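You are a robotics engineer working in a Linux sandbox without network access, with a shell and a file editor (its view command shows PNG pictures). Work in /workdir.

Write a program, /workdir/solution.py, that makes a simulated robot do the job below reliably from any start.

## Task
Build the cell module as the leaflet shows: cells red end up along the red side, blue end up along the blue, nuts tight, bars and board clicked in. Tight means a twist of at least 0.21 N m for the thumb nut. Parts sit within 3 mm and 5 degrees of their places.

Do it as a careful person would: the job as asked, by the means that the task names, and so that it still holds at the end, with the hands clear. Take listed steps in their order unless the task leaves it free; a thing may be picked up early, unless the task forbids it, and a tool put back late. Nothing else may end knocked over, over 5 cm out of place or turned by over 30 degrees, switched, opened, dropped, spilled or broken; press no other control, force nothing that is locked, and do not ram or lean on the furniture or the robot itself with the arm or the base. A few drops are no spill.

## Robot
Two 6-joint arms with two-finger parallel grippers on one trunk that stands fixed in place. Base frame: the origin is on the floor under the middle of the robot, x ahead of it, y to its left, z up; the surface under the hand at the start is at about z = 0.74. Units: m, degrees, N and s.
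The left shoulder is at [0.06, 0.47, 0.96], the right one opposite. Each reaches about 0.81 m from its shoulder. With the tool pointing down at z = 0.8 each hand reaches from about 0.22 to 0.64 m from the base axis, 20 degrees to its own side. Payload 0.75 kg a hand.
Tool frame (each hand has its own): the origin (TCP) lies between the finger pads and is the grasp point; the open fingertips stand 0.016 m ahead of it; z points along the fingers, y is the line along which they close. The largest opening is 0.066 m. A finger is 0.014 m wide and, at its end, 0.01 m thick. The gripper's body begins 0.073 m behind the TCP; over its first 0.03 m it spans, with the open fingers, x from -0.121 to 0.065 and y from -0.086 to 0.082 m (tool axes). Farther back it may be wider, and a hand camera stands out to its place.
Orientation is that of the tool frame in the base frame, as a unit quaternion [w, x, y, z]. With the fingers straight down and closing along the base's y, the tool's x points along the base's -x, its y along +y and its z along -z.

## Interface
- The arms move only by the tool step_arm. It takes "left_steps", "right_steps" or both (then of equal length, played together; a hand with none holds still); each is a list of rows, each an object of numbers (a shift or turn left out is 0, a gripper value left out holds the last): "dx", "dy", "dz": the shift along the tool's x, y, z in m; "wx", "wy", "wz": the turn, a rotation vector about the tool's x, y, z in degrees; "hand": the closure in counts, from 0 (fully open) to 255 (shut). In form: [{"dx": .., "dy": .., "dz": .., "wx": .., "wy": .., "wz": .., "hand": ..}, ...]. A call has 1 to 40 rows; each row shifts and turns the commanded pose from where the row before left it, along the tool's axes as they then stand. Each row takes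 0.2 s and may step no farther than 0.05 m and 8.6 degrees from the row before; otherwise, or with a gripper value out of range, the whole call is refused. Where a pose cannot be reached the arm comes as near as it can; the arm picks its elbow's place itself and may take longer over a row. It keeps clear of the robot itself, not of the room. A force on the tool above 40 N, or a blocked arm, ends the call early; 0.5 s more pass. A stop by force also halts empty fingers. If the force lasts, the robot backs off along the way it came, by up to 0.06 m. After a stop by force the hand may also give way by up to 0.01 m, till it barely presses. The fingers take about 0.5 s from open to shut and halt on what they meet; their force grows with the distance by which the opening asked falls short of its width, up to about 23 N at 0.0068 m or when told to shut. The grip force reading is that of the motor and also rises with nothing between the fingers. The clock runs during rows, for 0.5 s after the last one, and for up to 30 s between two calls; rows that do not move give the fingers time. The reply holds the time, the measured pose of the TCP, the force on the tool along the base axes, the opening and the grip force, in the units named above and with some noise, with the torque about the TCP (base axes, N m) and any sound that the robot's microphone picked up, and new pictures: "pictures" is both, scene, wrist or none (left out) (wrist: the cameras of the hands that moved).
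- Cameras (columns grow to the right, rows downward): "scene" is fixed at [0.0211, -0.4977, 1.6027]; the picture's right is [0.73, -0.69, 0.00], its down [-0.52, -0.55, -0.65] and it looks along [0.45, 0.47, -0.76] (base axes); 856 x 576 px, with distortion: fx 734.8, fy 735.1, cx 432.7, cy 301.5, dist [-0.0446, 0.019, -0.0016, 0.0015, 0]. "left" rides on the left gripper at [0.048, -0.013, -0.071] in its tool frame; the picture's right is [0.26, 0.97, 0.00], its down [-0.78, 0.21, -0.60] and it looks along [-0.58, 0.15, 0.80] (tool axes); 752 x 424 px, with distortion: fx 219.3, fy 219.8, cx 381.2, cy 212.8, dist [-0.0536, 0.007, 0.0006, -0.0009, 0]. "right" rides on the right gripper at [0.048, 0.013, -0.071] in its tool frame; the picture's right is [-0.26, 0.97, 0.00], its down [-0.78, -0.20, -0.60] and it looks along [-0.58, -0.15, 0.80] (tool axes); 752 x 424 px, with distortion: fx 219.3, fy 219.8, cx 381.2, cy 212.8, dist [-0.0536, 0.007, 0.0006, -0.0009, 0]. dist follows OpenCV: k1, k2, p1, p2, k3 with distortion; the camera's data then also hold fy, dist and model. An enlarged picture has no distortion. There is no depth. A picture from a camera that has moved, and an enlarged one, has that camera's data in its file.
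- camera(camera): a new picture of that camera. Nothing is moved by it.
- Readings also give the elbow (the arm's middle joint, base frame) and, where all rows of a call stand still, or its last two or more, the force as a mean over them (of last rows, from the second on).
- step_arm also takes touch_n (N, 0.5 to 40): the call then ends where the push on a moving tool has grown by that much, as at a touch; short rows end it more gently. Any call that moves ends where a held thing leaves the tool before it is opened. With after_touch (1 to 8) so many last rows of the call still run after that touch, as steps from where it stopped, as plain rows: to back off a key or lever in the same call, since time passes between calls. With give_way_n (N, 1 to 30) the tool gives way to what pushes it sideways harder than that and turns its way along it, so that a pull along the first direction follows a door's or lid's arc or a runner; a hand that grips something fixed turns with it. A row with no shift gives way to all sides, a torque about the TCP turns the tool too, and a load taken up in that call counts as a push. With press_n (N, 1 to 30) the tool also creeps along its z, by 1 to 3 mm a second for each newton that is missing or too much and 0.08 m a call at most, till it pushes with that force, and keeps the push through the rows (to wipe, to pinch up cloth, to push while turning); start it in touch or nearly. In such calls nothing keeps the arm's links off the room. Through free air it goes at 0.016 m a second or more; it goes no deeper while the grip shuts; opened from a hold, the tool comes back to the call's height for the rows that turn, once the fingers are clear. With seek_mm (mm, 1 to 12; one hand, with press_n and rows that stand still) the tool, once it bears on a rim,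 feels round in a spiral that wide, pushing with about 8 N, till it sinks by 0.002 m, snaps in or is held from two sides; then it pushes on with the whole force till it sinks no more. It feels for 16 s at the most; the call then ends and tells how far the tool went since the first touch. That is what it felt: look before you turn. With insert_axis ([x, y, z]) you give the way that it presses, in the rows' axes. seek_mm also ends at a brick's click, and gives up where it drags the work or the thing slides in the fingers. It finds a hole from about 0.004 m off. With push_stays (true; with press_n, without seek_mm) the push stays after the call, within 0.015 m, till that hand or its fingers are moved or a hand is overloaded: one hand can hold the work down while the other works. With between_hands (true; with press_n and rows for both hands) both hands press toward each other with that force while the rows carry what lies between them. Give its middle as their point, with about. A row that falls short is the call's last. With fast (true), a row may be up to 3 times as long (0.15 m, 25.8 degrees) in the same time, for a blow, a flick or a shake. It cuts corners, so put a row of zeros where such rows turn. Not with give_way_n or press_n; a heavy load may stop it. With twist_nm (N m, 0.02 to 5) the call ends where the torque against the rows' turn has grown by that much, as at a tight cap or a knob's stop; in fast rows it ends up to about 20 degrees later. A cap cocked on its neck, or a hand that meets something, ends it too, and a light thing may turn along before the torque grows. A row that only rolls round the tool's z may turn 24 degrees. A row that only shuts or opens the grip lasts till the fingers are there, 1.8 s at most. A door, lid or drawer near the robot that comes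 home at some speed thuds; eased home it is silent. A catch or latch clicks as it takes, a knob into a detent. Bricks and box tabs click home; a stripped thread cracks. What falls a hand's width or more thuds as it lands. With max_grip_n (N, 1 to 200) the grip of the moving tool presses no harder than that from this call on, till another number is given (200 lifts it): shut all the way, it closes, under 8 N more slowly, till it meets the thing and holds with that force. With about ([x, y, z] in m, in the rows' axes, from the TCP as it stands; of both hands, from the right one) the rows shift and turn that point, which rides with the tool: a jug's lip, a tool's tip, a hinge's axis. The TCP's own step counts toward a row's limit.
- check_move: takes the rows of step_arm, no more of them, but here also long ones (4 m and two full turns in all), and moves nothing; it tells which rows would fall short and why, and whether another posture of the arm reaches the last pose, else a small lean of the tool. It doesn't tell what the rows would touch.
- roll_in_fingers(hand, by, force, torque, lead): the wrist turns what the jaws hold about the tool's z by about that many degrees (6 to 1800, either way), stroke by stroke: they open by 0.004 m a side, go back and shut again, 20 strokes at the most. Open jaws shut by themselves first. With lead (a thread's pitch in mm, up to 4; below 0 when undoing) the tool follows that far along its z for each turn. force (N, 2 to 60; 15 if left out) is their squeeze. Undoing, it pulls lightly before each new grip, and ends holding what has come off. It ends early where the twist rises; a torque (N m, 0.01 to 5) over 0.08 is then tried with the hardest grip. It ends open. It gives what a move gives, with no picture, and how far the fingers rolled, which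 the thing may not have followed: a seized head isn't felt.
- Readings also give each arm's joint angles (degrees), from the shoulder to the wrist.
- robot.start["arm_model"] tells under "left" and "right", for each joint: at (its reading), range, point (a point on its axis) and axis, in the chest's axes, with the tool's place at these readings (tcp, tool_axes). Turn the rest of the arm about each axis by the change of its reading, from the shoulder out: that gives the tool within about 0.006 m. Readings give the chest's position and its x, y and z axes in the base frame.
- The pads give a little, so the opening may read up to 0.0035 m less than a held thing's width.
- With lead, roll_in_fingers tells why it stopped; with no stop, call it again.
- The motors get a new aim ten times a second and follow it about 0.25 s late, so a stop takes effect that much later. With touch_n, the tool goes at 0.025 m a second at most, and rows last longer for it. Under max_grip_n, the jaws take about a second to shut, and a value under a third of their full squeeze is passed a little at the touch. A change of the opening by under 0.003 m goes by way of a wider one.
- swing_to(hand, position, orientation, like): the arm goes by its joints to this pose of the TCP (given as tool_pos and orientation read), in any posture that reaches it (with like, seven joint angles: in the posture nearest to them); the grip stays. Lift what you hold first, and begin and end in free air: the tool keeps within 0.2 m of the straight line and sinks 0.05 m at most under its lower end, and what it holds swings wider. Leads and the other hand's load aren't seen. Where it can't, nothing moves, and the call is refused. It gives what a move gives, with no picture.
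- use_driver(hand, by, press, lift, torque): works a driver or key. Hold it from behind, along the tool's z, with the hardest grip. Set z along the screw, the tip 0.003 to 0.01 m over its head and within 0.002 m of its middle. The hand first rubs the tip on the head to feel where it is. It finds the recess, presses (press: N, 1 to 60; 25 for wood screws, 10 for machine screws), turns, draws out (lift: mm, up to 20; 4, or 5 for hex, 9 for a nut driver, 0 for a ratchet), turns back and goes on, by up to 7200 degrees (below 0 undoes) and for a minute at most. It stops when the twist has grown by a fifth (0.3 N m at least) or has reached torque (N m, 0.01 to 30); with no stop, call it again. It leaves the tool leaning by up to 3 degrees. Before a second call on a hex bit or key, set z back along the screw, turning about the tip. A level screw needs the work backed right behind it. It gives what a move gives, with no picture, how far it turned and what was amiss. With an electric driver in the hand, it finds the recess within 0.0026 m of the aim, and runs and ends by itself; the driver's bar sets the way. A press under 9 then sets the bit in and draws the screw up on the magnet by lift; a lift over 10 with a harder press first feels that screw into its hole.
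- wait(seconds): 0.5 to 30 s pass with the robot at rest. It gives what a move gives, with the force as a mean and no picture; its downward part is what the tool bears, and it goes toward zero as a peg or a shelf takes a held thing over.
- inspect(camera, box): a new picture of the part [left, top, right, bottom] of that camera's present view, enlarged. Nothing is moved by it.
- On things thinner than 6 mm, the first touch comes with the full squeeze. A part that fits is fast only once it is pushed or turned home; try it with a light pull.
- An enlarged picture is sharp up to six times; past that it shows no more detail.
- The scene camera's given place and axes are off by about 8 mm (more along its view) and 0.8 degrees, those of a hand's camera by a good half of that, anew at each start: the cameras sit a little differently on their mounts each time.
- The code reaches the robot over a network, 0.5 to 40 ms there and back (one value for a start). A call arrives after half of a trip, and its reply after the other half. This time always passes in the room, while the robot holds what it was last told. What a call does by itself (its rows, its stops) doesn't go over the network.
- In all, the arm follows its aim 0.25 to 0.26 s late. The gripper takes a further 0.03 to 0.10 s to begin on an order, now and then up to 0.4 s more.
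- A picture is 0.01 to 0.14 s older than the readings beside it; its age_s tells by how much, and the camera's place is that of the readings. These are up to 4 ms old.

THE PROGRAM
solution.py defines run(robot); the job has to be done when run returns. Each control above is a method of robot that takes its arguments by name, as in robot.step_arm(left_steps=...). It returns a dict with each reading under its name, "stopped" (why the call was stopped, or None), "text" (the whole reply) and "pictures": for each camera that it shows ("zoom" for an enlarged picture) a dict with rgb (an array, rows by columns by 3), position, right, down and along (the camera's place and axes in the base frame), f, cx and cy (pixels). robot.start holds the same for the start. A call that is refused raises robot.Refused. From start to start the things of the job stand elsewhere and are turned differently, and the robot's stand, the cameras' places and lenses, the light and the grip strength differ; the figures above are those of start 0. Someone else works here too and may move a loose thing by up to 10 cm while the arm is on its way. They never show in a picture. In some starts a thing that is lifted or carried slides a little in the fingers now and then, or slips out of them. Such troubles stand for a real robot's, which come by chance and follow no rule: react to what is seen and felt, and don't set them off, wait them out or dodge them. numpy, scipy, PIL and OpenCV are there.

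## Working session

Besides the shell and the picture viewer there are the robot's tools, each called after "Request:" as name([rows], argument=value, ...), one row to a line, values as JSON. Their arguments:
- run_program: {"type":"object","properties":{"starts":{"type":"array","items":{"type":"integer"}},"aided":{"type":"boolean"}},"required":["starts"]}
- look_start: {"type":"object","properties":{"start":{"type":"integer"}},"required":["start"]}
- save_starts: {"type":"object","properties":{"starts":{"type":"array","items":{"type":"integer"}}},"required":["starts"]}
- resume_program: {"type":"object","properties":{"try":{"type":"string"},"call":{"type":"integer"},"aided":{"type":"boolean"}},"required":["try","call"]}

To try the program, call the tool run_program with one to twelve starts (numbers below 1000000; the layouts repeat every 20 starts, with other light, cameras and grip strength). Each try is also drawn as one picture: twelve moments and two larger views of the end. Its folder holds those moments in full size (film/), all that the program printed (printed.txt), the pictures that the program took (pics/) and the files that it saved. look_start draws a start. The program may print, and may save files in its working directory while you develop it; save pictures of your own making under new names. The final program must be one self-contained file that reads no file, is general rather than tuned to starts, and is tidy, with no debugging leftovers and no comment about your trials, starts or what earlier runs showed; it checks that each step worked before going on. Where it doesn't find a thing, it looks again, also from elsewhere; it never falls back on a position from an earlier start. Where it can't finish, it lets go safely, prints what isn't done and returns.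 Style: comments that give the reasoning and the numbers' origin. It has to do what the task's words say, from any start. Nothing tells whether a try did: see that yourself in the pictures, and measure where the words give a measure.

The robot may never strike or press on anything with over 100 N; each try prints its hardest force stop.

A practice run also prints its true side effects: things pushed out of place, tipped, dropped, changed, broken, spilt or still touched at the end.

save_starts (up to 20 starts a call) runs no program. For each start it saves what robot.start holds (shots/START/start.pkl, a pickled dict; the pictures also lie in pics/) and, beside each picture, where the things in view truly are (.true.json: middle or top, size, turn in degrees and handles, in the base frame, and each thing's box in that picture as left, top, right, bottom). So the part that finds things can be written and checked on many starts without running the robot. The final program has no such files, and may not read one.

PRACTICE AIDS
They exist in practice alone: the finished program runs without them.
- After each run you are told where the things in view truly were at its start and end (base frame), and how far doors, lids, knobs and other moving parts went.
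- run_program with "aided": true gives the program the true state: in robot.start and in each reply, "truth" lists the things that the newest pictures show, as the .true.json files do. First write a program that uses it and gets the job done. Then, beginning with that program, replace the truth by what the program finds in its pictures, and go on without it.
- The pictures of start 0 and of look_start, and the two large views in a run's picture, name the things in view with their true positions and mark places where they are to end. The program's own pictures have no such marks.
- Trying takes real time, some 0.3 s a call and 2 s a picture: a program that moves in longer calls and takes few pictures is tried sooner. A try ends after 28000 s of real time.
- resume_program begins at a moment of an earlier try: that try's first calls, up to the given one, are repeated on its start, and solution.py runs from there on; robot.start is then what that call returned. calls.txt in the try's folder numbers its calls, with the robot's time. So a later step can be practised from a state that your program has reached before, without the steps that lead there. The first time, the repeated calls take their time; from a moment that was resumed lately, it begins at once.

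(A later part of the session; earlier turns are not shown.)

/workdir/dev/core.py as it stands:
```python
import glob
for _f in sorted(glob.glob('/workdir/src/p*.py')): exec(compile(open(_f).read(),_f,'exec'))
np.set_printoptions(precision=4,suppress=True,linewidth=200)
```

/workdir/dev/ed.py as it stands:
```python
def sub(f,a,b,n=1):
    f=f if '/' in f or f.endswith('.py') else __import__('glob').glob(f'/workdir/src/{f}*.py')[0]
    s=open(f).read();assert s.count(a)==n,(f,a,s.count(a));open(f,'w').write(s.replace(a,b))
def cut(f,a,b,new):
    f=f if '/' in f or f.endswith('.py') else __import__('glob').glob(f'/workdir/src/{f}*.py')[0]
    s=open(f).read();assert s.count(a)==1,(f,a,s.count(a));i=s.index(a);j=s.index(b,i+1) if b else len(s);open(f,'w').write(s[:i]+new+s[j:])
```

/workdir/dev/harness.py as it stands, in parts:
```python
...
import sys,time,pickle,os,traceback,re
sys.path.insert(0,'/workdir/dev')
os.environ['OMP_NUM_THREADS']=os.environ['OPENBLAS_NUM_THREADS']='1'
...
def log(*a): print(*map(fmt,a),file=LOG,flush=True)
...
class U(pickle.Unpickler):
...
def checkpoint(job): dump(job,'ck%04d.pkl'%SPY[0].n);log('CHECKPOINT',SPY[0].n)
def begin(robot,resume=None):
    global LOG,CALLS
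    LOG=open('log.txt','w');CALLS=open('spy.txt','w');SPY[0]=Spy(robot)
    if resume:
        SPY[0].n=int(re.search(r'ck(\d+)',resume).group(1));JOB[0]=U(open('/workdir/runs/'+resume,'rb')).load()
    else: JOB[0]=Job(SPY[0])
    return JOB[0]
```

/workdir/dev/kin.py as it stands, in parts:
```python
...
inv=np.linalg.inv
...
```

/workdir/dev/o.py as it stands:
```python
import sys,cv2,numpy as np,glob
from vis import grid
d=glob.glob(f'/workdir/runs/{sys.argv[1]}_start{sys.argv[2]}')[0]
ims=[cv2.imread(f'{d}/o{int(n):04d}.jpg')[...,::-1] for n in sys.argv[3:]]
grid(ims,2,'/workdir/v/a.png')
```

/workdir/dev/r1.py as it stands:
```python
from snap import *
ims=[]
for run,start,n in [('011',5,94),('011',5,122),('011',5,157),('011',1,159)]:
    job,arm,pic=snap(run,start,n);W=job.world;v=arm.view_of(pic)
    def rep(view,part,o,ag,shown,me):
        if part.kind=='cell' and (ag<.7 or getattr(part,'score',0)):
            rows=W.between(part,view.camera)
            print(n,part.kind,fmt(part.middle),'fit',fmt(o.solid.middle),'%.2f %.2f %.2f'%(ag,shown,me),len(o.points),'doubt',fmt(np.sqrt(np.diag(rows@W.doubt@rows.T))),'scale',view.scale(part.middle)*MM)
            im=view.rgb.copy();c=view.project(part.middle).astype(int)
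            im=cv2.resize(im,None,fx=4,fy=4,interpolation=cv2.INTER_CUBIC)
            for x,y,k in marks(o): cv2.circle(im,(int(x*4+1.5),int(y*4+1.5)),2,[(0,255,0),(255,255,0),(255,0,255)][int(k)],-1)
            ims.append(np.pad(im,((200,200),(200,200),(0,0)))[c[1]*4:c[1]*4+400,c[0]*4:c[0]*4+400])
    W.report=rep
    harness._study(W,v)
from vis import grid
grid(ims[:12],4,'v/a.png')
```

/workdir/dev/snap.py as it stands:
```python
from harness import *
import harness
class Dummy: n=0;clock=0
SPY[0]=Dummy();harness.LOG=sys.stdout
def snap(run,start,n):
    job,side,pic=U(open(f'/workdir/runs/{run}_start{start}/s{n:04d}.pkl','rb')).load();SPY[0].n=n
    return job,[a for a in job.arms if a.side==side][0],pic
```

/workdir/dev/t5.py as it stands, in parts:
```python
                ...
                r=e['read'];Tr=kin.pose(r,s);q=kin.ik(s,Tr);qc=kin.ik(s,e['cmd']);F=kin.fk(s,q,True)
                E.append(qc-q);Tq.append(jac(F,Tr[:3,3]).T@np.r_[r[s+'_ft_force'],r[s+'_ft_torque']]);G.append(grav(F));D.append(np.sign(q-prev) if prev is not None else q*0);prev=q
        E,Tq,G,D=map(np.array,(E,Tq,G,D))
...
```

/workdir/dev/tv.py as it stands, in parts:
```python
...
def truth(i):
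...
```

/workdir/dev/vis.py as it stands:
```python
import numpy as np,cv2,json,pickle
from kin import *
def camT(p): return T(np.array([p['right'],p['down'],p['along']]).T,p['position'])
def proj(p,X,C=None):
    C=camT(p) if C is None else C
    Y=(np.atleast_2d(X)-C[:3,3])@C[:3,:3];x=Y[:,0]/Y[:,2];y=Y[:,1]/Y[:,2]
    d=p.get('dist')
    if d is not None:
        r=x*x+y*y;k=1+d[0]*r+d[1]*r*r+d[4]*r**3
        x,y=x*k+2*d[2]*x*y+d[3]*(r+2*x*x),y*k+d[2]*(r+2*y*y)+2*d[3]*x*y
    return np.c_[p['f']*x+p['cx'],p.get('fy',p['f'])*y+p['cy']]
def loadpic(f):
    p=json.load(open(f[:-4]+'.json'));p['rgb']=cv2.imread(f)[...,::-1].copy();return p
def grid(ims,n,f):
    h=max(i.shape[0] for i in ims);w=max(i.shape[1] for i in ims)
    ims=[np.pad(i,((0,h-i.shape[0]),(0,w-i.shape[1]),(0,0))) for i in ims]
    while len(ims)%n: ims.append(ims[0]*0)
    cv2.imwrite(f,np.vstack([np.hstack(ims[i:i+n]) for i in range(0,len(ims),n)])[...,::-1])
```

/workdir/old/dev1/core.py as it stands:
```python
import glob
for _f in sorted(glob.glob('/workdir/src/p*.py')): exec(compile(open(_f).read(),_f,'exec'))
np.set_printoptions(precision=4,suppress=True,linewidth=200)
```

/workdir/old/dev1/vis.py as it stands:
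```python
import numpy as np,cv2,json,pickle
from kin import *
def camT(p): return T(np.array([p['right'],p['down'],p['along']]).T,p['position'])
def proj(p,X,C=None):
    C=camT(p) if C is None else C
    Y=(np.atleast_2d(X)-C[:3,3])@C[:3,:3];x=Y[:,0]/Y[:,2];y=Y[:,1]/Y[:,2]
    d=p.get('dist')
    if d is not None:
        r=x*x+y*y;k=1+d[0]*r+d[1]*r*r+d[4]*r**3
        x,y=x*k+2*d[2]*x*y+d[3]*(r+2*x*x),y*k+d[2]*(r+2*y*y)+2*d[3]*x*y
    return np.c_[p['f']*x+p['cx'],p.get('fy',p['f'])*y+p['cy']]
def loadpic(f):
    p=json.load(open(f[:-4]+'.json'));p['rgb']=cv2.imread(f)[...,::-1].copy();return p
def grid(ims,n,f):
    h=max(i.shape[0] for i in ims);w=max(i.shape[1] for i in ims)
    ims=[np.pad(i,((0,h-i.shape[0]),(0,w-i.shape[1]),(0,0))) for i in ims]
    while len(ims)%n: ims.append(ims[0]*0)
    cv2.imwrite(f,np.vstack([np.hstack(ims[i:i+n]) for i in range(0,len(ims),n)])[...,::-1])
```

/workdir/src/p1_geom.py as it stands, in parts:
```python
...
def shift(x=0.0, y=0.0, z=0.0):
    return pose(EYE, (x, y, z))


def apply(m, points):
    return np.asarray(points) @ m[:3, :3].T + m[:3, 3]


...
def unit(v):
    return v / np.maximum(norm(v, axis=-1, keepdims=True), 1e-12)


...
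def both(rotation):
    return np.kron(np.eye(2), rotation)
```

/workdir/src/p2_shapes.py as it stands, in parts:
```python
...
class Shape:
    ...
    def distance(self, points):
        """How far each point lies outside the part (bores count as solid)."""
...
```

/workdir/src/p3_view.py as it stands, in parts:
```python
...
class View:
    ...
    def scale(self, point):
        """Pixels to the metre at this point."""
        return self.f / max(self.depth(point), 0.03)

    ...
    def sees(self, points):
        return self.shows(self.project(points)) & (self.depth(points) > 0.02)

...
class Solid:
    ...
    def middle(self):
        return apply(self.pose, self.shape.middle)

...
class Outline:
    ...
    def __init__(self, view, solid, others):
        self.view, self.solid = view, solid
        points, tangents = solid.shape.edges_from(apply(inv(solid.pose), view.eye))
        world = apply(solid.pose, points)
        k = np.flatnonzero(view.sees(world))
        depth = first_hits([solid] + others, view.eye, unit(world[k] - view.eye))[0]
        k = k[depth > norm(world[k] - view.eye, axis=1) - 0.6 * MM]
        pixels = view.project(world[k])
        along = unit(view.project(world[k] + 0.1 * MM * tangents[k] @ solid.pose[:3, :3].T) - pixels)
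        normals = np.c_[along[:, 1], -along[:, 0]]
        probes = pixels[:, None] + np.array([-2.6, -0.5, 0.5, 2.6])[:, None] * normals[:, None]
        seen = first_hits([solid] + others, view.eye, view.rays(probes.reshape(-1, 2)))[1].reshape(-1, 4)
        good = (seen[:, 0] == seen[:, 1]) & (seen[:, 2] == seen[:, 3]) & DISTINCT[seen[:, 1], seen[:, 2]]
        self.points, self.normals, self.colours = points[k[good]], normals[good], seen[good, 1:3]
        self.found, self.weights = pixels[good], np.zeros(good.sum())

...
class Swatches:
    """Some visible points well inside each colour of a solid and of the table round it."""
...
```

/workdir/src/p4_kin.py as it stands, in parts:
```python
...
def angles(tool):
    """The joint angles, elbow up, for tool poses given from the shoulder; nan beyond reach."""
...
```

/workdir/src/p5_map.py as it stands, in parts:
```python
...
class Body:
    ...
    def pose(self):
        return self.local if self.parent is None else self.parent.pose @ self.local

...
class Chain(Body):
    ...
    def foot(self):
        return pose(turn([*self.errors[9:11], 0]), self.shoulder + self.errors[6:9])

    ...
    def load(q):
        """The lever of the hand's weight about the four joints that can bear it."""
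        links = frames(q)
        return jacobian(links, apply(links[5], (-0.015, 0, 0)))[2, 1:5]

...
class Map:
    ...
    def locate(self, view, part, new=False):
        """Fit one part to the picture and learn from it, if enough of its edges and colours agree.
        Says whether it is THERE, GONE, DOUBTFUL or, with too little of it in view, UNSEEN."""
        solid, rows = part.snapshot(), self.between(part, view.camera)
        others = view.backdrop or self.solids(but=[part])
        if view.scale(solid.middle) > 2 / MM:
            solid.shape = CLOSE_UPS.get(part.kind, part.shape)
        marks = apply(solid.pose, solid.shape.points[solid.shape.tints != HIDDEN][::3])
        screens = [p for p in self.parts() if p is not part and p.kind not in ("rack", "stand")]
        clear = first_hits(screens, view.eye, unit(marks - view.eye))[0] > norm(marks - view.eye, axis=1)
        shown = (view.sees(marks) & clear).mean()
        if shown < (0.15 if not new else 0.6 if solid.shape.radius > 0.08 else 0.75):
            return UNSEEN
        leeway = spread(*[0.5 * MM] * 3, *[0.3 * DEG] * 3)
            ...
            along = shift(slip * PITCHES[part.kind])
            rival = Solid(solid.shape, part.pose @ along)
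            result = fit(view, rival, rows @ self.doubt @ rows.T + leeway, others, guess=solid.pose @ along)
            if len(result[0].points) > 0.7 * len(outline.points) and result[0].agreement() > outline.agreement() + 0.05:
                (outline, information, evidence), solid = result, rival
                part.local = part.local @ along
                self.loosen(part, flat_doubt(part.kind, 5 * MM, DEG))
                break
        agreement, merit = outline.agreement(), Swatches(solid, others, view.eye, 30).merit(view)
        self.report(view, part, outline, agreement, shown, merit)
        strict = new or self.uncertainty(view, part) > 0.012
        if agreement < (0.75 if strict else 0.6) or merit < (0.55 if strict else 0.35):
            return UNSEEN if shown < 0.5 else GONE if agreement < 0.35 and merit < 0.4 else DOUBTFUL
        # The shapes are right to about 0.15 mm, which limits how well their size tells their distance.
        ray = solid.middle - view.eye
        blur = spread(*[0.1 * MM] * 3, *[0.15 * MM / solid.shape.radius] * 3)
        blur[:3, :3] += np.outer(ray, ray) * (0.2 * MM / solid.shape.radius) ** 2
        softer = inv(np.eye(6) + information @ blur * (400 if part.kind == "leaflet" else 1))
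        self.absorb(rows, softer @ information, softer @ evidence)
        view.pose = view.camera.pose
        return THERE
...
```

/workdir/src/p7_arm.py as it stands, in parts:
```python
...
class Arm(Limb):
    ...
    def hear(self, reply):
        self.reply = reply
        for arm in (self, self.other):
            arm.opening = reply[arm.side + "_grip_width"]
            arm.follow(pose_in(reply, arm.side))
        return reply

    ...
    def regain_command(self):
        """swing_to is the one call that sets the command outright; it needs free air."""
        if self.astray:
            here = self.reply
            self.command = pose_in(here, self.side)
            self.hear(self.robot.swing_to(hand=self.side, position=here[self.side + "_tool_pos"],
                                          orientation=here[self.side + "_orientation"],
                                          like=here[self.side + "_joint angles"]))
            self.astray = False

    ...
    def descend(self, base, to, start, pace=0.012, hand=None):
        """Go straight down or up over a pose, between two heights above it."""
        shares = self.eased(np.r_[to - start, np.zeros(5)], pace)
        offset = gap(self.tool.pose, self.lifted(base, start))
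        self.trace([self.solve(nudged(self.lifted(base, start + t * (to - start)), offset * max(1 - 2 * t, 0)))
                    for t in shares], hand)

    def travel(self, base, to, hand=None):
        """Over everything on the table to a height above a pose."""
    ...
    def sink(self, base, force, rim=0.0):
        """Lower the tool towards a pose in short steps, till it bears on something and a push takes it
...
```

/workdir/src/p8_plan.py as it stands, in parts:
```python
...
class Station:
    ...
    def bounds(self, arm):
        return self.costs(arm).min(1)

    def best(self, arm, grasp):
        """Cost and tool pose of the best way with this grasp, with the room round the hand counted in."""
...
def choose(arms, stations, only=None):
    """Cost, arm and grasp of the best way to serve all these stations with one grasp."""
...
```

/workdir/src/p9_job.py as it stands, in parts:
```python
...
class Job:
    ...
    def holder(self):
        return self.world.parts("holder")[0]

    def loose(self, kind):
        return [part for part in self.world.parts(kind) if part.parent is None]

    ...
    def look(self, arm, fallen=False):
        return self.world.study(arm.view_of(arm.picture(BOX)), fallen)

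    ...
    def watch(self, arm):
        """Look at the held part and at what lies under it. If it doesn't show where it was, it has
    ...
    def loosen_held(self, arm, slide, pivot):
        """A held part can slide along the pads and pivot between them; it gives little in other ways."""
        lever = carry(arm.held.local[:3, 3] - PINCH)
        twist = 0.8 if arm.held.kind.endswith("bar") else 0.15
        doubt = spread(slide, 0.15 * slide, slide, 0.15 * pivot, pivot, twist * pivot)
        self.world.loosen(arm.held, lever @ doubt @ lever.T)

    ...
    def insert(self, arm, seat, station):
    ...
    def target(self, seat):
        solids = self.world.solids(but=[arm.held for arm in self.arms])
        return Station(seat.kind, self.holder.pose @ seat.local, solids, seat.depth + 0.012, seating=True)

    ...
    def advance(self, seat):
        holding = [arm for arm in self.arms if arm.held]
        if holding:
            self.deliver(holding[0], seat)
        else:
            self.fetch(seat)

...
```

View /workdir/v/a.png

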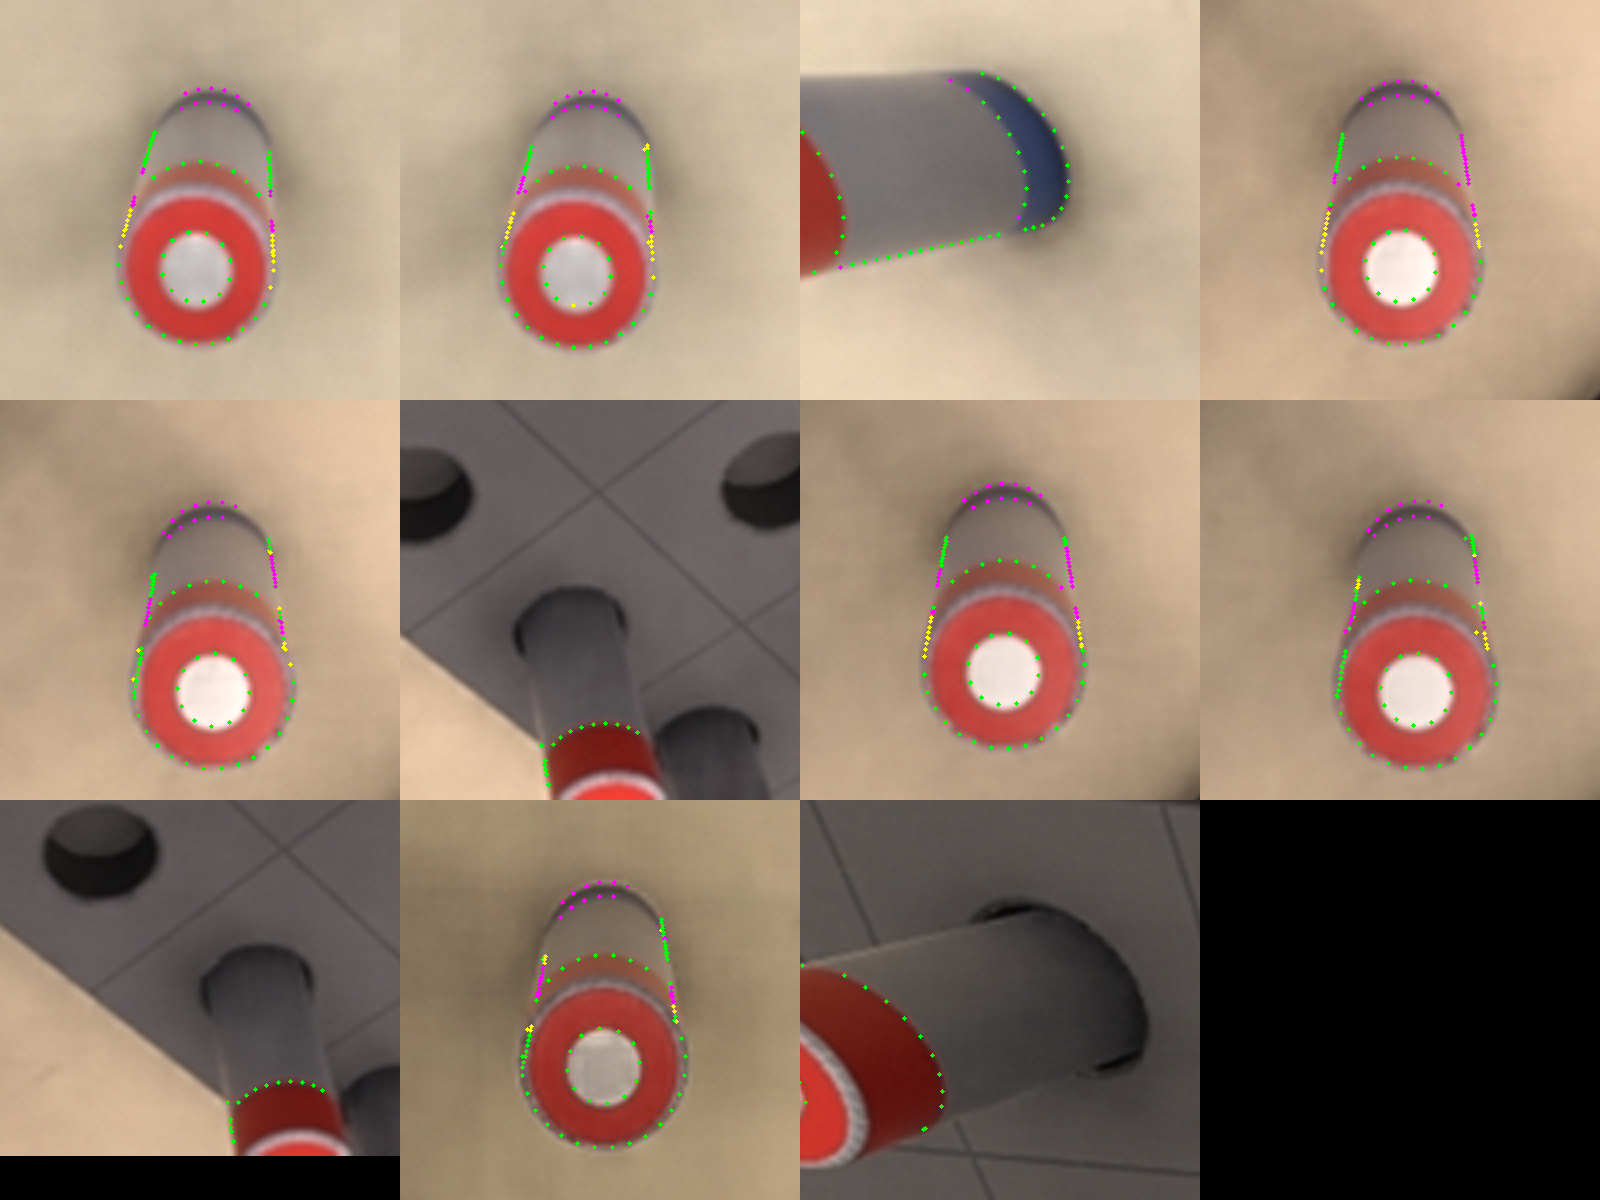

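```bash
cd /workdir; PYTHONPATH=dev python - <<'E'
from ed import *
sub('p3','''        k = np.flatnonzero(view.sees(world))
''','''        # Faces seen at a grazing angle mirror the table, so edges that run away from the eye are left out.
        facing = np.abs((unit(world - view.eye) @ solid.pose[:3, :3] * tangents).sum(1)) < 0.93
        k = np.flatnonzero(view.sees(world) & facing)
''')
sub('p5','view.scale(solid.middle) > 2 / MM','view.scale(solid.middle) > 1.4 / MM')
sub('p5','''        agreement, merit = outline.agreement(), Swatches(solid, others, view.eye, 30).merit(view)
''','''        if new and any(p.distance(solid.middle[None])[0] < 4 * MM for p in screens):
            return UNSEEN
        agreement, merit = outline.agreement(), Swatches(solid, others, view.eye, 30).merit(view)
''')
E
python dev/r1.py
```

```text
94 cell (545.2 221.8 775.1) fit (545.2 221.8 775.7) 0.60 1.00 0.97 75 doubt [0.5 0.4 0.7|0.2 0.2 2.3] scale 1.6181066692812298
122 cell (341.3 -0.7 775.1) fit (341.0 -1.1 775.3) 0.57 1.00 0.96 77 doubt [0.2 0.3 0.3|0.1 0.1 2.0] scale 1.6562420132780864
122 cell (340.0 -4.0 775.1) fit (340.9 -1.2 775.3) 0.58 1.00 0.93 81 doubt [5.0 5.0 0.3|0.1 0.1 4.0] scale 1.6714723184981892
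157 cell (340.7 -0.6 775.0) fit (340.6 -0.8 775.2) 0.56 1.00 0.95 78 doubt [0.2 0.3 0.3|0.1 0.1 2.0] scale 1.6609428012277339
157 cell (340.0 -4.0 775.1) fit (340.5 -0.8 775.3) 0.60 1.00 0.92 80 doubt [5.0 5.0 0.3|0.1 0.1 4.0] scale 1.6756766369536793
159 cell (342.6 444.2 775.1) fit (342.5 444.3 775.5) 0.68 1.00 0.93 72 doubt [0.3 0.3 0.6|0.2 0.2 3.7] scale 1.6907544269829715
```

```bash
cd /workdir; python dev/o.py 011 2 492 494 508 512; tail -25 runs/011_start2/spy.txt | cut -c1-150; ls runs/011_start2/ck* | tail -2
```

```text
  #496 t=880 step_arm r 1  [0.433, -0.0771, 0.8677] F [0.4, -1.0, 4.3] w 0.0135 
      goal 23.1 [-0.2 0.6 22.9|0.0 0.3 0.0]
  #497 t=881 step_arm r 1  [0.4324, -0.0779, 0.8633] F [3.2, 2.4, 3.8] w 0.0135 
      goal 20.1 [0.8 0.2 18.5|0.2 0.1 0.3]
  #498 t=882 step_arm r 1  [0.4326, -0.0777, 0.8627] F [-8.7, -9.5, 0.9] w 0.0135 
      goal 17.1 [0.5 0.4 17.9|0.2 0.1 0.2]
  #499 t=882 step_arm r 1  [0.4337, -0.0764, 0.8592] F [-4.3, -6.1, 1.3] w 0.0135 
      goal 14.1 [-0.8 1.4 14.3|0.2 0.1 -0.2]
  #500 t=883 step_arm r 1  [0.4331, -0.0769, 0.8564] F [1.1, -0.2, 4.9] w 0.0135 
      goal 11.1 [-0.3 0.9 11.5|0.2 0.1 -0.2]
  #501 t=884 step_arm r 1  [0.433, -0.0768, 0.8534] F [1.1, 0.6, 3.5] w 0.0135 
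      goal 8.1 [-0.4 0.8 8.5|0.2 0.1 -0.2]
  #502 t=885 step_arm r 1  [0.433, -0.0768, 0.85] F [1.4, -0.4, 3.4] w 0.0135 
      goal 5.1 [-0.4 0.8 5.1|0.2 0.1 -0.0]
  #503 t=885 step_arm r 1  [0.4331, -0.0768, 0.8473] F [1.6, -0.5, 3.8] w 0.0135 
      goal 2.1 [-0.4 0.9 2.4|0.2 0.1 -0.0]
  #504 t=886 step_arm r 1  [0.4331, -0.0768, 0.8446] F [-0.6, -0.1, 4.3] w 0.0135 
      goal -0.9 [-0.4 0.9 -0.4|0.2 0.1 -0.2]
  #505 t=887 step_arm r 1  [0.4334, -0.0766, 0.8445] F [1.2, -0.1, 8.6] w 0.0135 
      goal -3.9 [-0.8 1.2 -0.5|0.2 0.3 -0.2]
  #506 t=888 step_arm r 3  [0.4335, -0.0766, 0.8438] F [6.1, 5.8, 11.9] w 0.0135 
  #507 t=889 step_arm r 1  [0.4335, -0.0767, 0.8439] F [-2.1, -1.2, -2.1] w 0.0135 
  #509 t=890 step_arm r 1  [0.4335, -0.0766, 0.8441] F [0.6, 0.4, -2.4] w 0.0135 
  #510 t=891 step_arm r 1  [0.432, -0.0751, 0.8437] F [11.2, 12.5, -0.5] w 0.0186 
  #511 t=893 step_arm r 6  [0.4332, -0.0743, 0.8793] F [2.0, 3.4, -7.4] w 0.0186 
runs/011_start2/ck0488.pkl
runs/011_start2/ck0512.pkl
```

View /workdir/v/a.png

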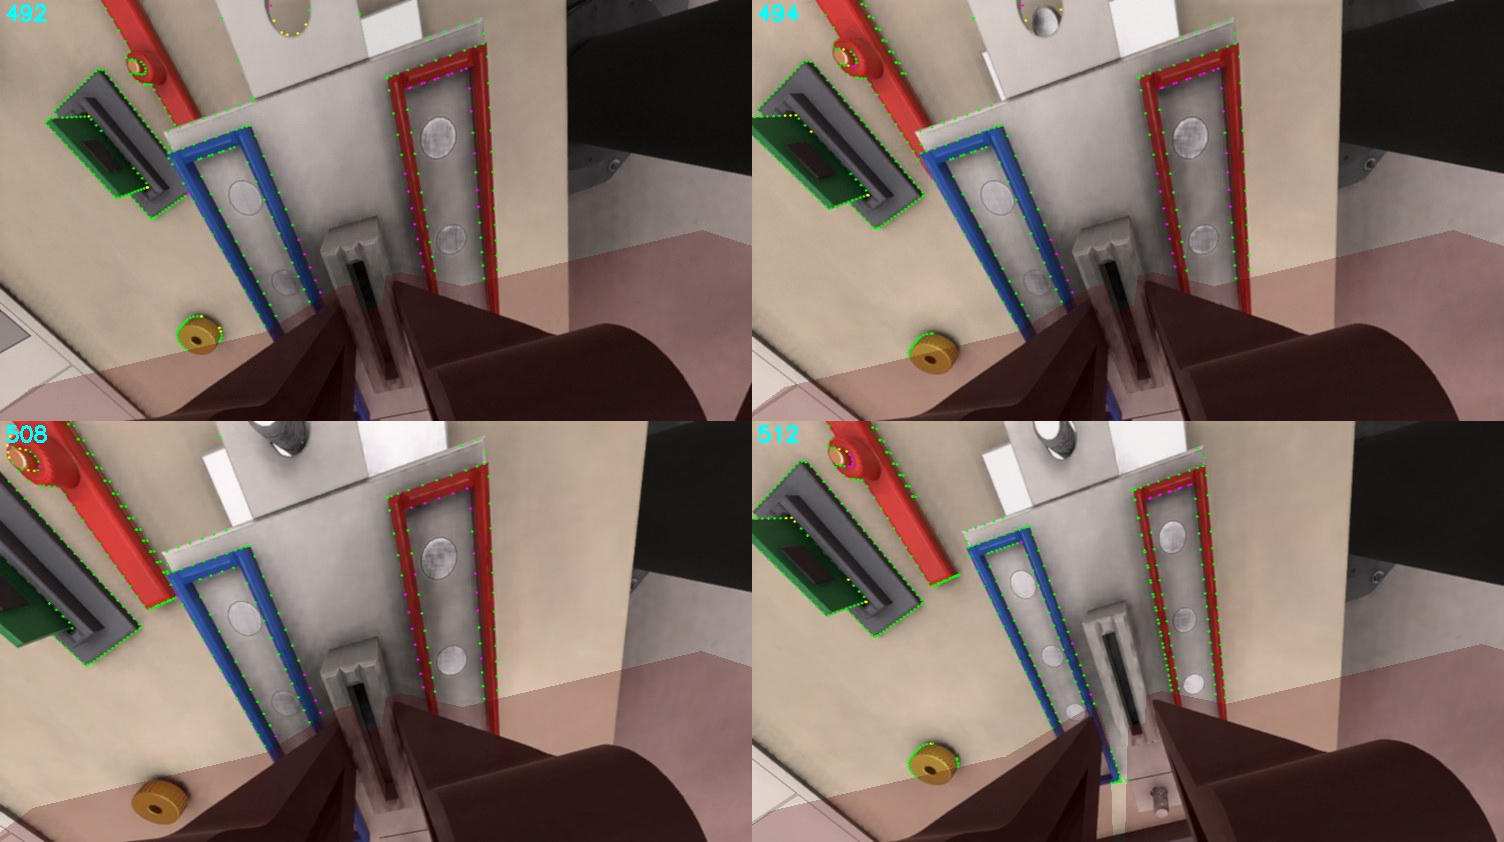

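```bash
cd /workdir; PYTHONPATH=dev python - <<'E'
from ed import *
sub('p5','''        if agreement < (0.75 if strict else 0.6) or merit < (0.55 if strict else 0.35):
''','''        if agreement + max(merit - 0.75, 0) < (0.75 if strict else 0.6) or merit < (0.55 if strict else 0.35):
''')
E
cat > solution.py <<'E'
import sys
sys.path.insert(0,'/workdir/dev')
from harness import *
def run(robot):
    job=begin(robot,'011_start2/ck0512.pkl');R=job.robot
    try:
        seat=job.steps[4][0]
        def ins(arm,seat,station):
            part, local = arm.held, inv(job.holder.pose) @ station.best(arm, arm.grasp)[1] @ inv(arm.grasp.local)
            aim=lambda:job.holder.pose@local@inv(part.local)
            def misfit(): return both(job.holder.pose[:3,:3].T)@gap(part.pose,job.holder.pose@local)
            arm.travel(aim(),.06);job.loosen_held(arm,MM,2*DEG);job.watch(arm)
            arm.descend(aim(),.03,.06);job.watch(arm)
            log('nut in hand',gap(part.local,np.eye(4)))
            arm.descend(aim(),.022,.03,pace=.004);job.misfit=misfit
            h=arm.sink(aim(),4,.016);log('sunk',misfit());job.watch(arm);log('seen',misfit());checkpoint(job)
            for k in range(4):
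                r=R.roll_in_fingers(hand=arm.side,by=360,lead=1.25,torque=.3);arm.hear(r);log(r['text'][:1500].replace('\n',' // ')[-500:]);log(r[arm.side+'_joint angles'],r[arm.side+'_ft_torque'],misfit())
                job.look(arm)
            seat.part=part
        job.insert=ins
        for _ in range(6):
            if seat.part is None: checkpoint(job);job.advance(seat)
    except Exception: log(traceback.format_exc())
E
```

```text
(no output)
```

Request:
resume_program(try="011_start2", call=512)

```text
start 2: the program ran to its end; ended at 891 s after 0 calls; force stops 0; side effects: none; picture: runs/012_start2/film.png
truly, at the start (base frame, m): black cell holder middle [0.436, -0.086, 0.788], turned -93.0 degrees; round cell middle [0.378, 0.261, 0.775], turned 169.0 degrees; round cell middle [0.452, 0.225, 0.78], turned -90.0 degrees; round cell middle [0.452, 0.175, 0.78], turned -90.0 degrees; round cell middle [0.501, 0.042, 0.775], turned -5.0 degrees; round cell middle [0.653, 0.225, 0.775], turned -53.0 degrees; round cell middle [0.507, 0.225, 0.78], turned -90.0 degrees; round cell middle [0.507, 0.175, 0.78], turned -90.0 degrees; round cell middle [0.694, -0.072, 0.775], turned 160.0 degrees; cooling strip middle [0.607, 0.145, 0.762], turned -148.0 degrees; white top holder middle [0.431, -0.324, 0.756], turned -90.0 degrees; thumb nut middle [0.609, -0.034, 0.749], turned 128.0 degrees; red collector bar middle [0.522, -0.185, 0.755], turned 90.0 degrees; thumb nut middle [0.615, -0.236, 0.749], turned -76.0 degrees; blue collector bar middle [0.549, -0.418, 0.755], turned 57.0 degrees; green monitor board middle [0.569, -0.161, 0.764], turned -82.0 degrees
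truly, at the end (base frame, m): black cell holder middle [0.434, -0.083, 0.788], turned -94.0 degrees; round cell middle [0.409, -0.093, 0.781], turned 158.0 degrees; round cell middle [0.457, -0.097, 0.781], turned 140.0 degrees; round cell middle [0.459, -0.071, 0.781], turned 107.0 degrees; round cell middle [0.413, -0.042, 0.781], turned -8.0 degrees; round cell middle [0.411, -0.068, 0.781], turned -128.0 degrees; round cell middle [0.46, -0.046, 0.781], turned 154.0 degrees; round cell middle [0.407, -0.119, 0.781], turned -51.0 degrees; cooling strip middle [0.433, -0.083, 0.768], turned -94.0 degrees; white top holder middle [0.434, -0.083, 0.824], turned -94.0 degrees; thumb nut middle [0.609, -0.034, 0.749], turned 128.0 degrees; red collector bar middle [0.522, -0.185, 0.755], turned 90.0 degrees; thumb nut middle [0.615, -0.236, 0.749], turned -76.0 degrees; green monitor board middle [0.569, -0.161, 0.764], turned -82.0 degrees; card stand middle [0.569, -0.161, 0.748], turned -82.0 degrees; cell rack middle [0.479, 0.201, 0.751], turned -90.0 degrees
```

```bash
cd /workdir; cat runs/012_start2/log.txt; cat runs/012_start2/printed.txt; ls runs/012_start2
```

```text
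Traceback (most recent call last):
  File "solution.py", line 23, in run
    if seat.part is None: checkpoint(job);job.advance(seat)
                          ~~~~~~~~~~^^^^^
  File "/workdir/dev/harness.py", line 76, in checkpoint
    def checkpoint(job): dump(job,'ck%04d.pkl'%SPY[0].n);log('CHECKPOINT',SPY[0].n)
                         ~~~~^^^^^^^^^^^^^^^^^^^^^^^^^^^
  File "/workdir/dev/harness.py", line 75, in dump
    P(open(f,'wb')).dump(o);job.world.templates=t
    ~~~~~~~~~~~~~~~~~~~~^^^
AttributeError: Can't get local object 'run.<locals>.ins'

calls.txt
ck0512.pkl
film
film.png
log.txt
pics
printed.txt
solution.py
spy.txt
```

```bash
cd /workdir; sed -i 's/def ins(arm,seat,station)/def ins(job,arm,seat,station)/; s/job.insert=ins/Job.insert=ins/' solution.py
```

```text
(no output)
```

Request:
resume_program(try="011_start2", call=512)

```text
start 2: the program ran to its end; ended at 891 s after 0 calls; force stops 0; side effects: none; picture: runs/013_start2/film.png
truly, at the start (base frame, m): black cell holder middle [0.436, -0.086, 0.788], turned -93.0 degrees; round cell middle [0.378, 0.261, 0.775], turned 169.0 degrees; round cell middle [0.452, 0.225, 0.78], turned -90.0 degrees; round cell middle [0.452, 0.175, 0.78], turned -90.0 degrees; round cell middle [0.501, 0.042, 0.775], turned -5.0 degrees; round cell middle [0.653, 0.225, 0.775], turned -53.0 degrees; round cell middle [0.507, 0.225, 0.78], turned -90.0 degrees; round cell middle [0.507, 0.175, 0.78], turned -90.0 degrees; round cell middle [0.694, -0.072, 0.775], turned 160.0 degrees; cooling strip middle [0.607, 0.145, 0.762], turned -148.0 degrees; white top holder middle [0.431, -0.324, 0.756], turned -90.0 degrees; thumb nut middle [0.609, -0.034, 0.749], turned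 128.0 degrees; red collector bar middle [0.522, -0.185, 0.755], turned 90.0 degrees; thumb nut middle [0.615, -0.236, 0.749], turned -76.0 degrees; blue collector bar middle [0.549, -0.418, 0.755], turned 57.0 degrees; green monitor board middle [0.569, -0.161, 0.764], turned -82.0 degrees
truly, at the end (base frame, m): black cell holder middle [0.434, -0.083, 0.788], turned -94.0 degrees; round cell middle [0.409, -0.093, 0.781], turned 158.0 degrees; round cell middle [0.413, -0.042, 0.781], turned -8.0 degrees; round cell middle [0.411, -0.068, 0.781], turned -128.0 degrees; round cell middle [0.46, -0.046, 0.781], turned 154.0 degrees; round cell middle [0.407, -0.119, 0.781], turned -51.0 degrees; cooling strip middle [0.433, -0.083, 0.768], turned -94.0 degrees; white top holder middle [0.434, -0.083, 0.824], turned -94.0 degrees; thumb nut middle [0.609, -0.034, 0.749], turned 128.0 degrees; red collector bar middle [0.522, -0.185, 0.755], turned 90.0 degrees; thumb nut middle [0.615, -0.236, 0.749], turned -76.0 degrees; blue collector bar middle [0.549, -0.418, 0.755], turned 57.0 degrees; green monitor board middle [0.569, -0.161, 0.764], turned -82.0 degrees; card stand middle [0.569, -0.161, 0.748], turned -82.0 degrees; cell rack middle [0.479, 0.201, 0.751], turned -90.0 degrees; leaflet middle [0.832, -0.049, 0.873], turned -92.0 degrees
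```

```bash
cd /workdir; cat runs/013_start2/log.txt | cut -c1-700; tail -32 runs/013_start2/spy.txt | cut -c1-150
```

```text
CHECKPOINT 512
Traceback (most recent call last):
  File "solution.py", line 23, in run
    if seat.part is None: checkpoint(job);job.advance(seat)
                                          ~~~~~~~~~~~^^^^^^
  File "/workdir/src/p9_job.py", line 300, in advance
    self.fetch(seat)
    ~~~~~~~~~~^^^^^^
  File "/workdir/src/p9_job.py", line 274, in fetch
    raise Trouble(f"no {seat.kind} lies where a hand can take it")
core.Trouble: no nut lies where a hand can take it
```

```bash
cd /workdir; cat > dev/r2.py <<'E'
from snap import *
job=U(open('/workdir/runs/011_start2/ck0512.pkl','rb')).load()
for seat in job.steps[4]:
    t=job.target(seat);print(t.where[:3,3])
    for a in job.arms:
        print(a.side,a.shoulder,a.chain.errors[:6]/DEG,a.chain.errors[6:9],norm((t.where[:3,3]-a.shoulder)[:2]),t.bounds(a)[:3],choose([a],[t]))
        tool=t.tools[0,0]
        for dz in (0,.028): print(angles(inv(a.chain.foot())@shift(z=dz)@tool)/DEG)
print([p.middle for p in job.loose('nut')])
import json
from tv import truth
for i in range(20):
    st=pickle.load(open(f'/workdir/shots/{i}/start.pkl','rb'));h=[p for p in truth(i) if p.kind=='holder'][0]
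    sh=[np.add(st["chest position"], st["arm_model"][s]["point"][1]) for s in('left','right')]
    print(i,np.round(sh[1],3),[[round(norm((apply(h.pose,(x,0,0))-s)[:2]),3) for s in sh] for x in(-.07,0,.07)])
E
python dev/r2.py
```

```text
[ 0.4409 -0.0081  0.8211]
left [0.06   0.4699 0.9599] [-0.4595  0.4778  0.0798  1.7241 -1.6543 -1.5132] [-0.0054  0.0027 -0.0008] 0.6111887111652342 [inf inf inf] (inf, None, None)
[-51.1789      nan      nan      nan      nan      nan]
[-51.1569      nan      nan      nan      nan      nan]
right [ 0.06   -0.4701  0.9599] [-0.1468 -0.0519  0.0094  0.746   1.7025  0.5231] [ 0.0062  0.0029 -0.0003] 0.5987753502383807 [inf inf inf] (inf, None, None)
[ 50.7526  61.6354  29.5334   0.2072  88.7124 145.3265]
[ 50.7439  62.2693  22.9278   0.2079  94.6843 145.3394]
[ 0.4297 -0.1476  0.8209]
left [0.06   0.4699 0.9599] [-0.4595  0.4778  0.0798  1.7241 -1.6543 -1.5132] [-0.0054  0.0027 -0.0008] 0.7197560578391232 [inf inf inf] (inf, None, None)
[-58.8022      nan      nan      nan      nan      nan]
[-58.783     nan     nan     nan     nan     nan]
right [ 0.06   -0.4701  0.9599] [-0.1468 -0.0519  0.0094  0.746   1.7025  0.5231] [ 0.0062  0.0029 -0.0003] 0.4905804248978489 [0.0007    inf    inf] (np.float64(0.649052669282872), <core.Arm object at 0x7fe56513e5d0>, <core.Grasp object at 0x7fe564eda6d0>)
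[ 41.2757  33.4879  83.0136   0.2504  63.4158 135.7422]
[ 41.265   31.1905  81.2088   0.2423  67.5179 135.7508]
[array([ 0.6167, -0.2321,  0.749 ]), array([ 0.6105, -0.03  ,  0.749 ])]
0 [ 0.06 -0.47  0.96] [[np.float64(0.646), np.float64(0.463)], [np.float64(0.588), np.float64(0.524)], [np.float64(0.533), np.float64(0.586)]]
1 [ 0.06 -0.47  0.96] [[np.float64(0.437), np.float64(0.647)], [np.float64(0.496), np.float64(0.585)], [np.float64(0.558), np.float64(0.526)]]
2 [ 0.06 -0.47  0.96] [[np.float64(0.617), np.float64(0.592)], [np.float64(0.671), np.float64(0.538)], [np.float64(0.728), np.float64(0.487)]]
3 [ 0.06 -0.47  0.96] [[np.float64(0.707), np.float64(0.509)], [np.float64(0.718), np.float64(0.439)], [np.float64(0.736), np.float64(0.369)]]
4 [ 0.06 -0.47  0.96] [[np.float64(0.487), np.float64(0.595)], [np.float64(0.533), np.float64(0.623)], [np.float64(0.585), np.float64(0.657)]]
5 [ 0.06 -0.47  0.96] [[np.float64(0.614), np.float64(0.442)], [np.float64(0.647), np.float64(0.481)], [np.float64(0.686), np.float64(0.525)]]
6 [ 0.06 -0.47  0.96] [[np.float64(0.657), np.float64(0.559)], [np.float64(0.713), np.float64(0.509)], [np.float64(0.772), np.float64(0.463)]]
7 [ 0.06 -0.47  0.96] [[np.float64(0.708), np.float64(0.502)], [np.float64(0.641), np.float64(0.499)], [np.float64(0.575), np.float64(0.507)]]
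8 [ 0.06 -0.47  0.96] [[np.float64(0.599), np.float64(0.499)], [np.float64(0.645), np.float64(0.531)], [np.float64(0.695), np.float64(0.571)]]
9 [ 0.06 -0.47  0.96] [[np.float64(0.637), np.float64(0.403)], [np.float64(0.593), np.float64(0.473)], [np.float64(0.553), np.float64(0.543)]]
10 [ 0.06 -0.47  0.96] [[np.float64(0.641), np.float64(0.429)], [np.float64(0.661), np.float64(0.48)], [np.float64(0.688), np.float64(0.536)]]
11 [ 0.06 -0.47  0.96] [[np.float64(0.57), np.float64(0.523)], [np.float64(0.632), np.float64(0.528)], [np.float64(0.696), np.float64(0.542)]]
12 [ 0.06 -0.47  0.96] [[np.float64(0.582), np.float64(0.51)], [np.float64(0.632), np.float64(0.443)], [np.float64(0.685), np.float64(0.376)]]
13 [ 0.06 -0.47  0.96] [[np.float64(0.545), np.float64(0.683)], [np.float64(0.526), np.float64(0.622)], [np.float64(0.515), np.float64(0.564)]]
14 [ 0.06 -0.47  0.96] [[np.float64(0.56), np.float64(0.523)], [np.float64(0.628), np.float64(0.51)], [np.float64(0.695), np.float64(0.507)]]
15 [ 0.06 -0.47  0.96] [[np.float64(0.552), np.float64(0.566)], [np.float64(0.586), np.float64(0.496)], [np.float64(0.626), np.float64(0.426)]]
16 [ 0.06 -0.47  0.96] [[np.float64(0.525), np.float64(0.56)], [np.float64(0.586), np.float64(0.499)], [np.float64(0.649), np.float64(0.442)]]
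17 [ 0.06 -0.47  0.96] [[np.float64(0.603), np.float64(0.43)], [np.float64(0.65), np.float64(0.447)], [np.float64(0.702), np.float64(0.473)]]
18 [ 0.06 -0.47  0.96] [[np.float64(0.717), np.float64(0.51)], [np.float64(0.687), np.float64(0.456)], [np.float64(0.664), np.float64(0.406)]]
19 [ 0.06 -0.47  0.96] [[np.float64(0.699), np.float64(0.432)], [np.float64(0.637), np.float64(0.486)], [np.float64(0.577), np.float64(0.543)]]
```

```bash
cd /workdir; sed -i 's/job.steps\[4\]\[0\]/job.steps[4][1]/' solution.py
```

```text
(no output)
```

Request:
resume_program(try="011_start2", call=512)

```text
start 2: the program ran to its end; ended at 1213 s after 57 calls; force stops 0; side effects: none; picture: runs/014_start2/film.png
truly, at the start (base frame, m): black cell holder middle [0.436, -0.086, 0.788], turned -93.0 degrees; round cell middle [0.378, 0.261, 0.775], turned 169.0 degrees; round cell middle [0.452, 0.225, 0.78], turned -90.0 degrees; round cell middle [0.452, 0.175, 0.78], turned -90.0 degrees; round cell middle [0.501, 0.042, 0.775], turned -5.0 degrees; round cell middle [0.653, 0.225, 0.775], turned -53.0 degrees; round cell middle [0.507, 0.225, 0.78], turned -90.0 degrees; round cell middle [0.507, 0.175, 0.78], turned -90.0 degrees; round cell middle [0.694, -0.072, 0.775], turned 160.0 degrees; cooling strip middle [0.607, 0.145, 0.762], turned -148.0 degrees; white top holder middle [0.431, -0.324, 0.756], turned -90.0 degrees; thumb nut middle [0.609, -0.034, 0.749], turned 128.0 degrees; red collector bar middle [0.522, -0.185, 0.755], turned 90.0 degrees; thumb nut middle [0.615, -0.236, 0.749], turned -76.0 degrees; blue collector bar middle [0.549, -0.418, 0.755], turned 57.0 degrees; green monitor board middle [0.569, -0.161, 0.764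], turned -82.0 degrees
truly, at the end (base frame, m): black cell holder middle [0.435, -0.084, 0.788], turned -94.0 degrees; round cell middle [0.411, -0.095, 0.781], turned 158.0 degrees; round cell middle [0.415, -0.043, 0.781], turned -8.0 degrees; round cell middle [0.412, -0.069, 0.781], turned -128.0 degrees; round cell middle [0.462, -0.047, 0.781], turned 154.0 degrees; round cell middle [0.409, -0.121, 0.781], turned -49.0 degrees; cooling strip middle [0.435, -0.085, 0.768], turned -94.0 degrees; white top holder middle [0.435, -0.084, 0.824], turned -94.0 degrees; thumb nut middle [0.609, -0.034, 0.749], turned 128.0 degrees; red collector bar middle [0.522, -0.185, 0.755], turned 90.0 degrees; thumb nut middle [0.43, -0.154, 0.835], turned -7.0 degrees; blue collector bar middle [0.549, -0.418, 0.755], turned 57.0 degrees; green monitor board middle [0.569, -0.161, 0.764], turned -82.0 degrees; card stand middle [0.569, -0.161, 0.748], turned -82.0 degrees; cell rack middle [0.479, 0.201, 0.751], turned -90.0 degrees; leaflet middle [0.832, -0.049, 0.873], turned -92.0 degrees
```

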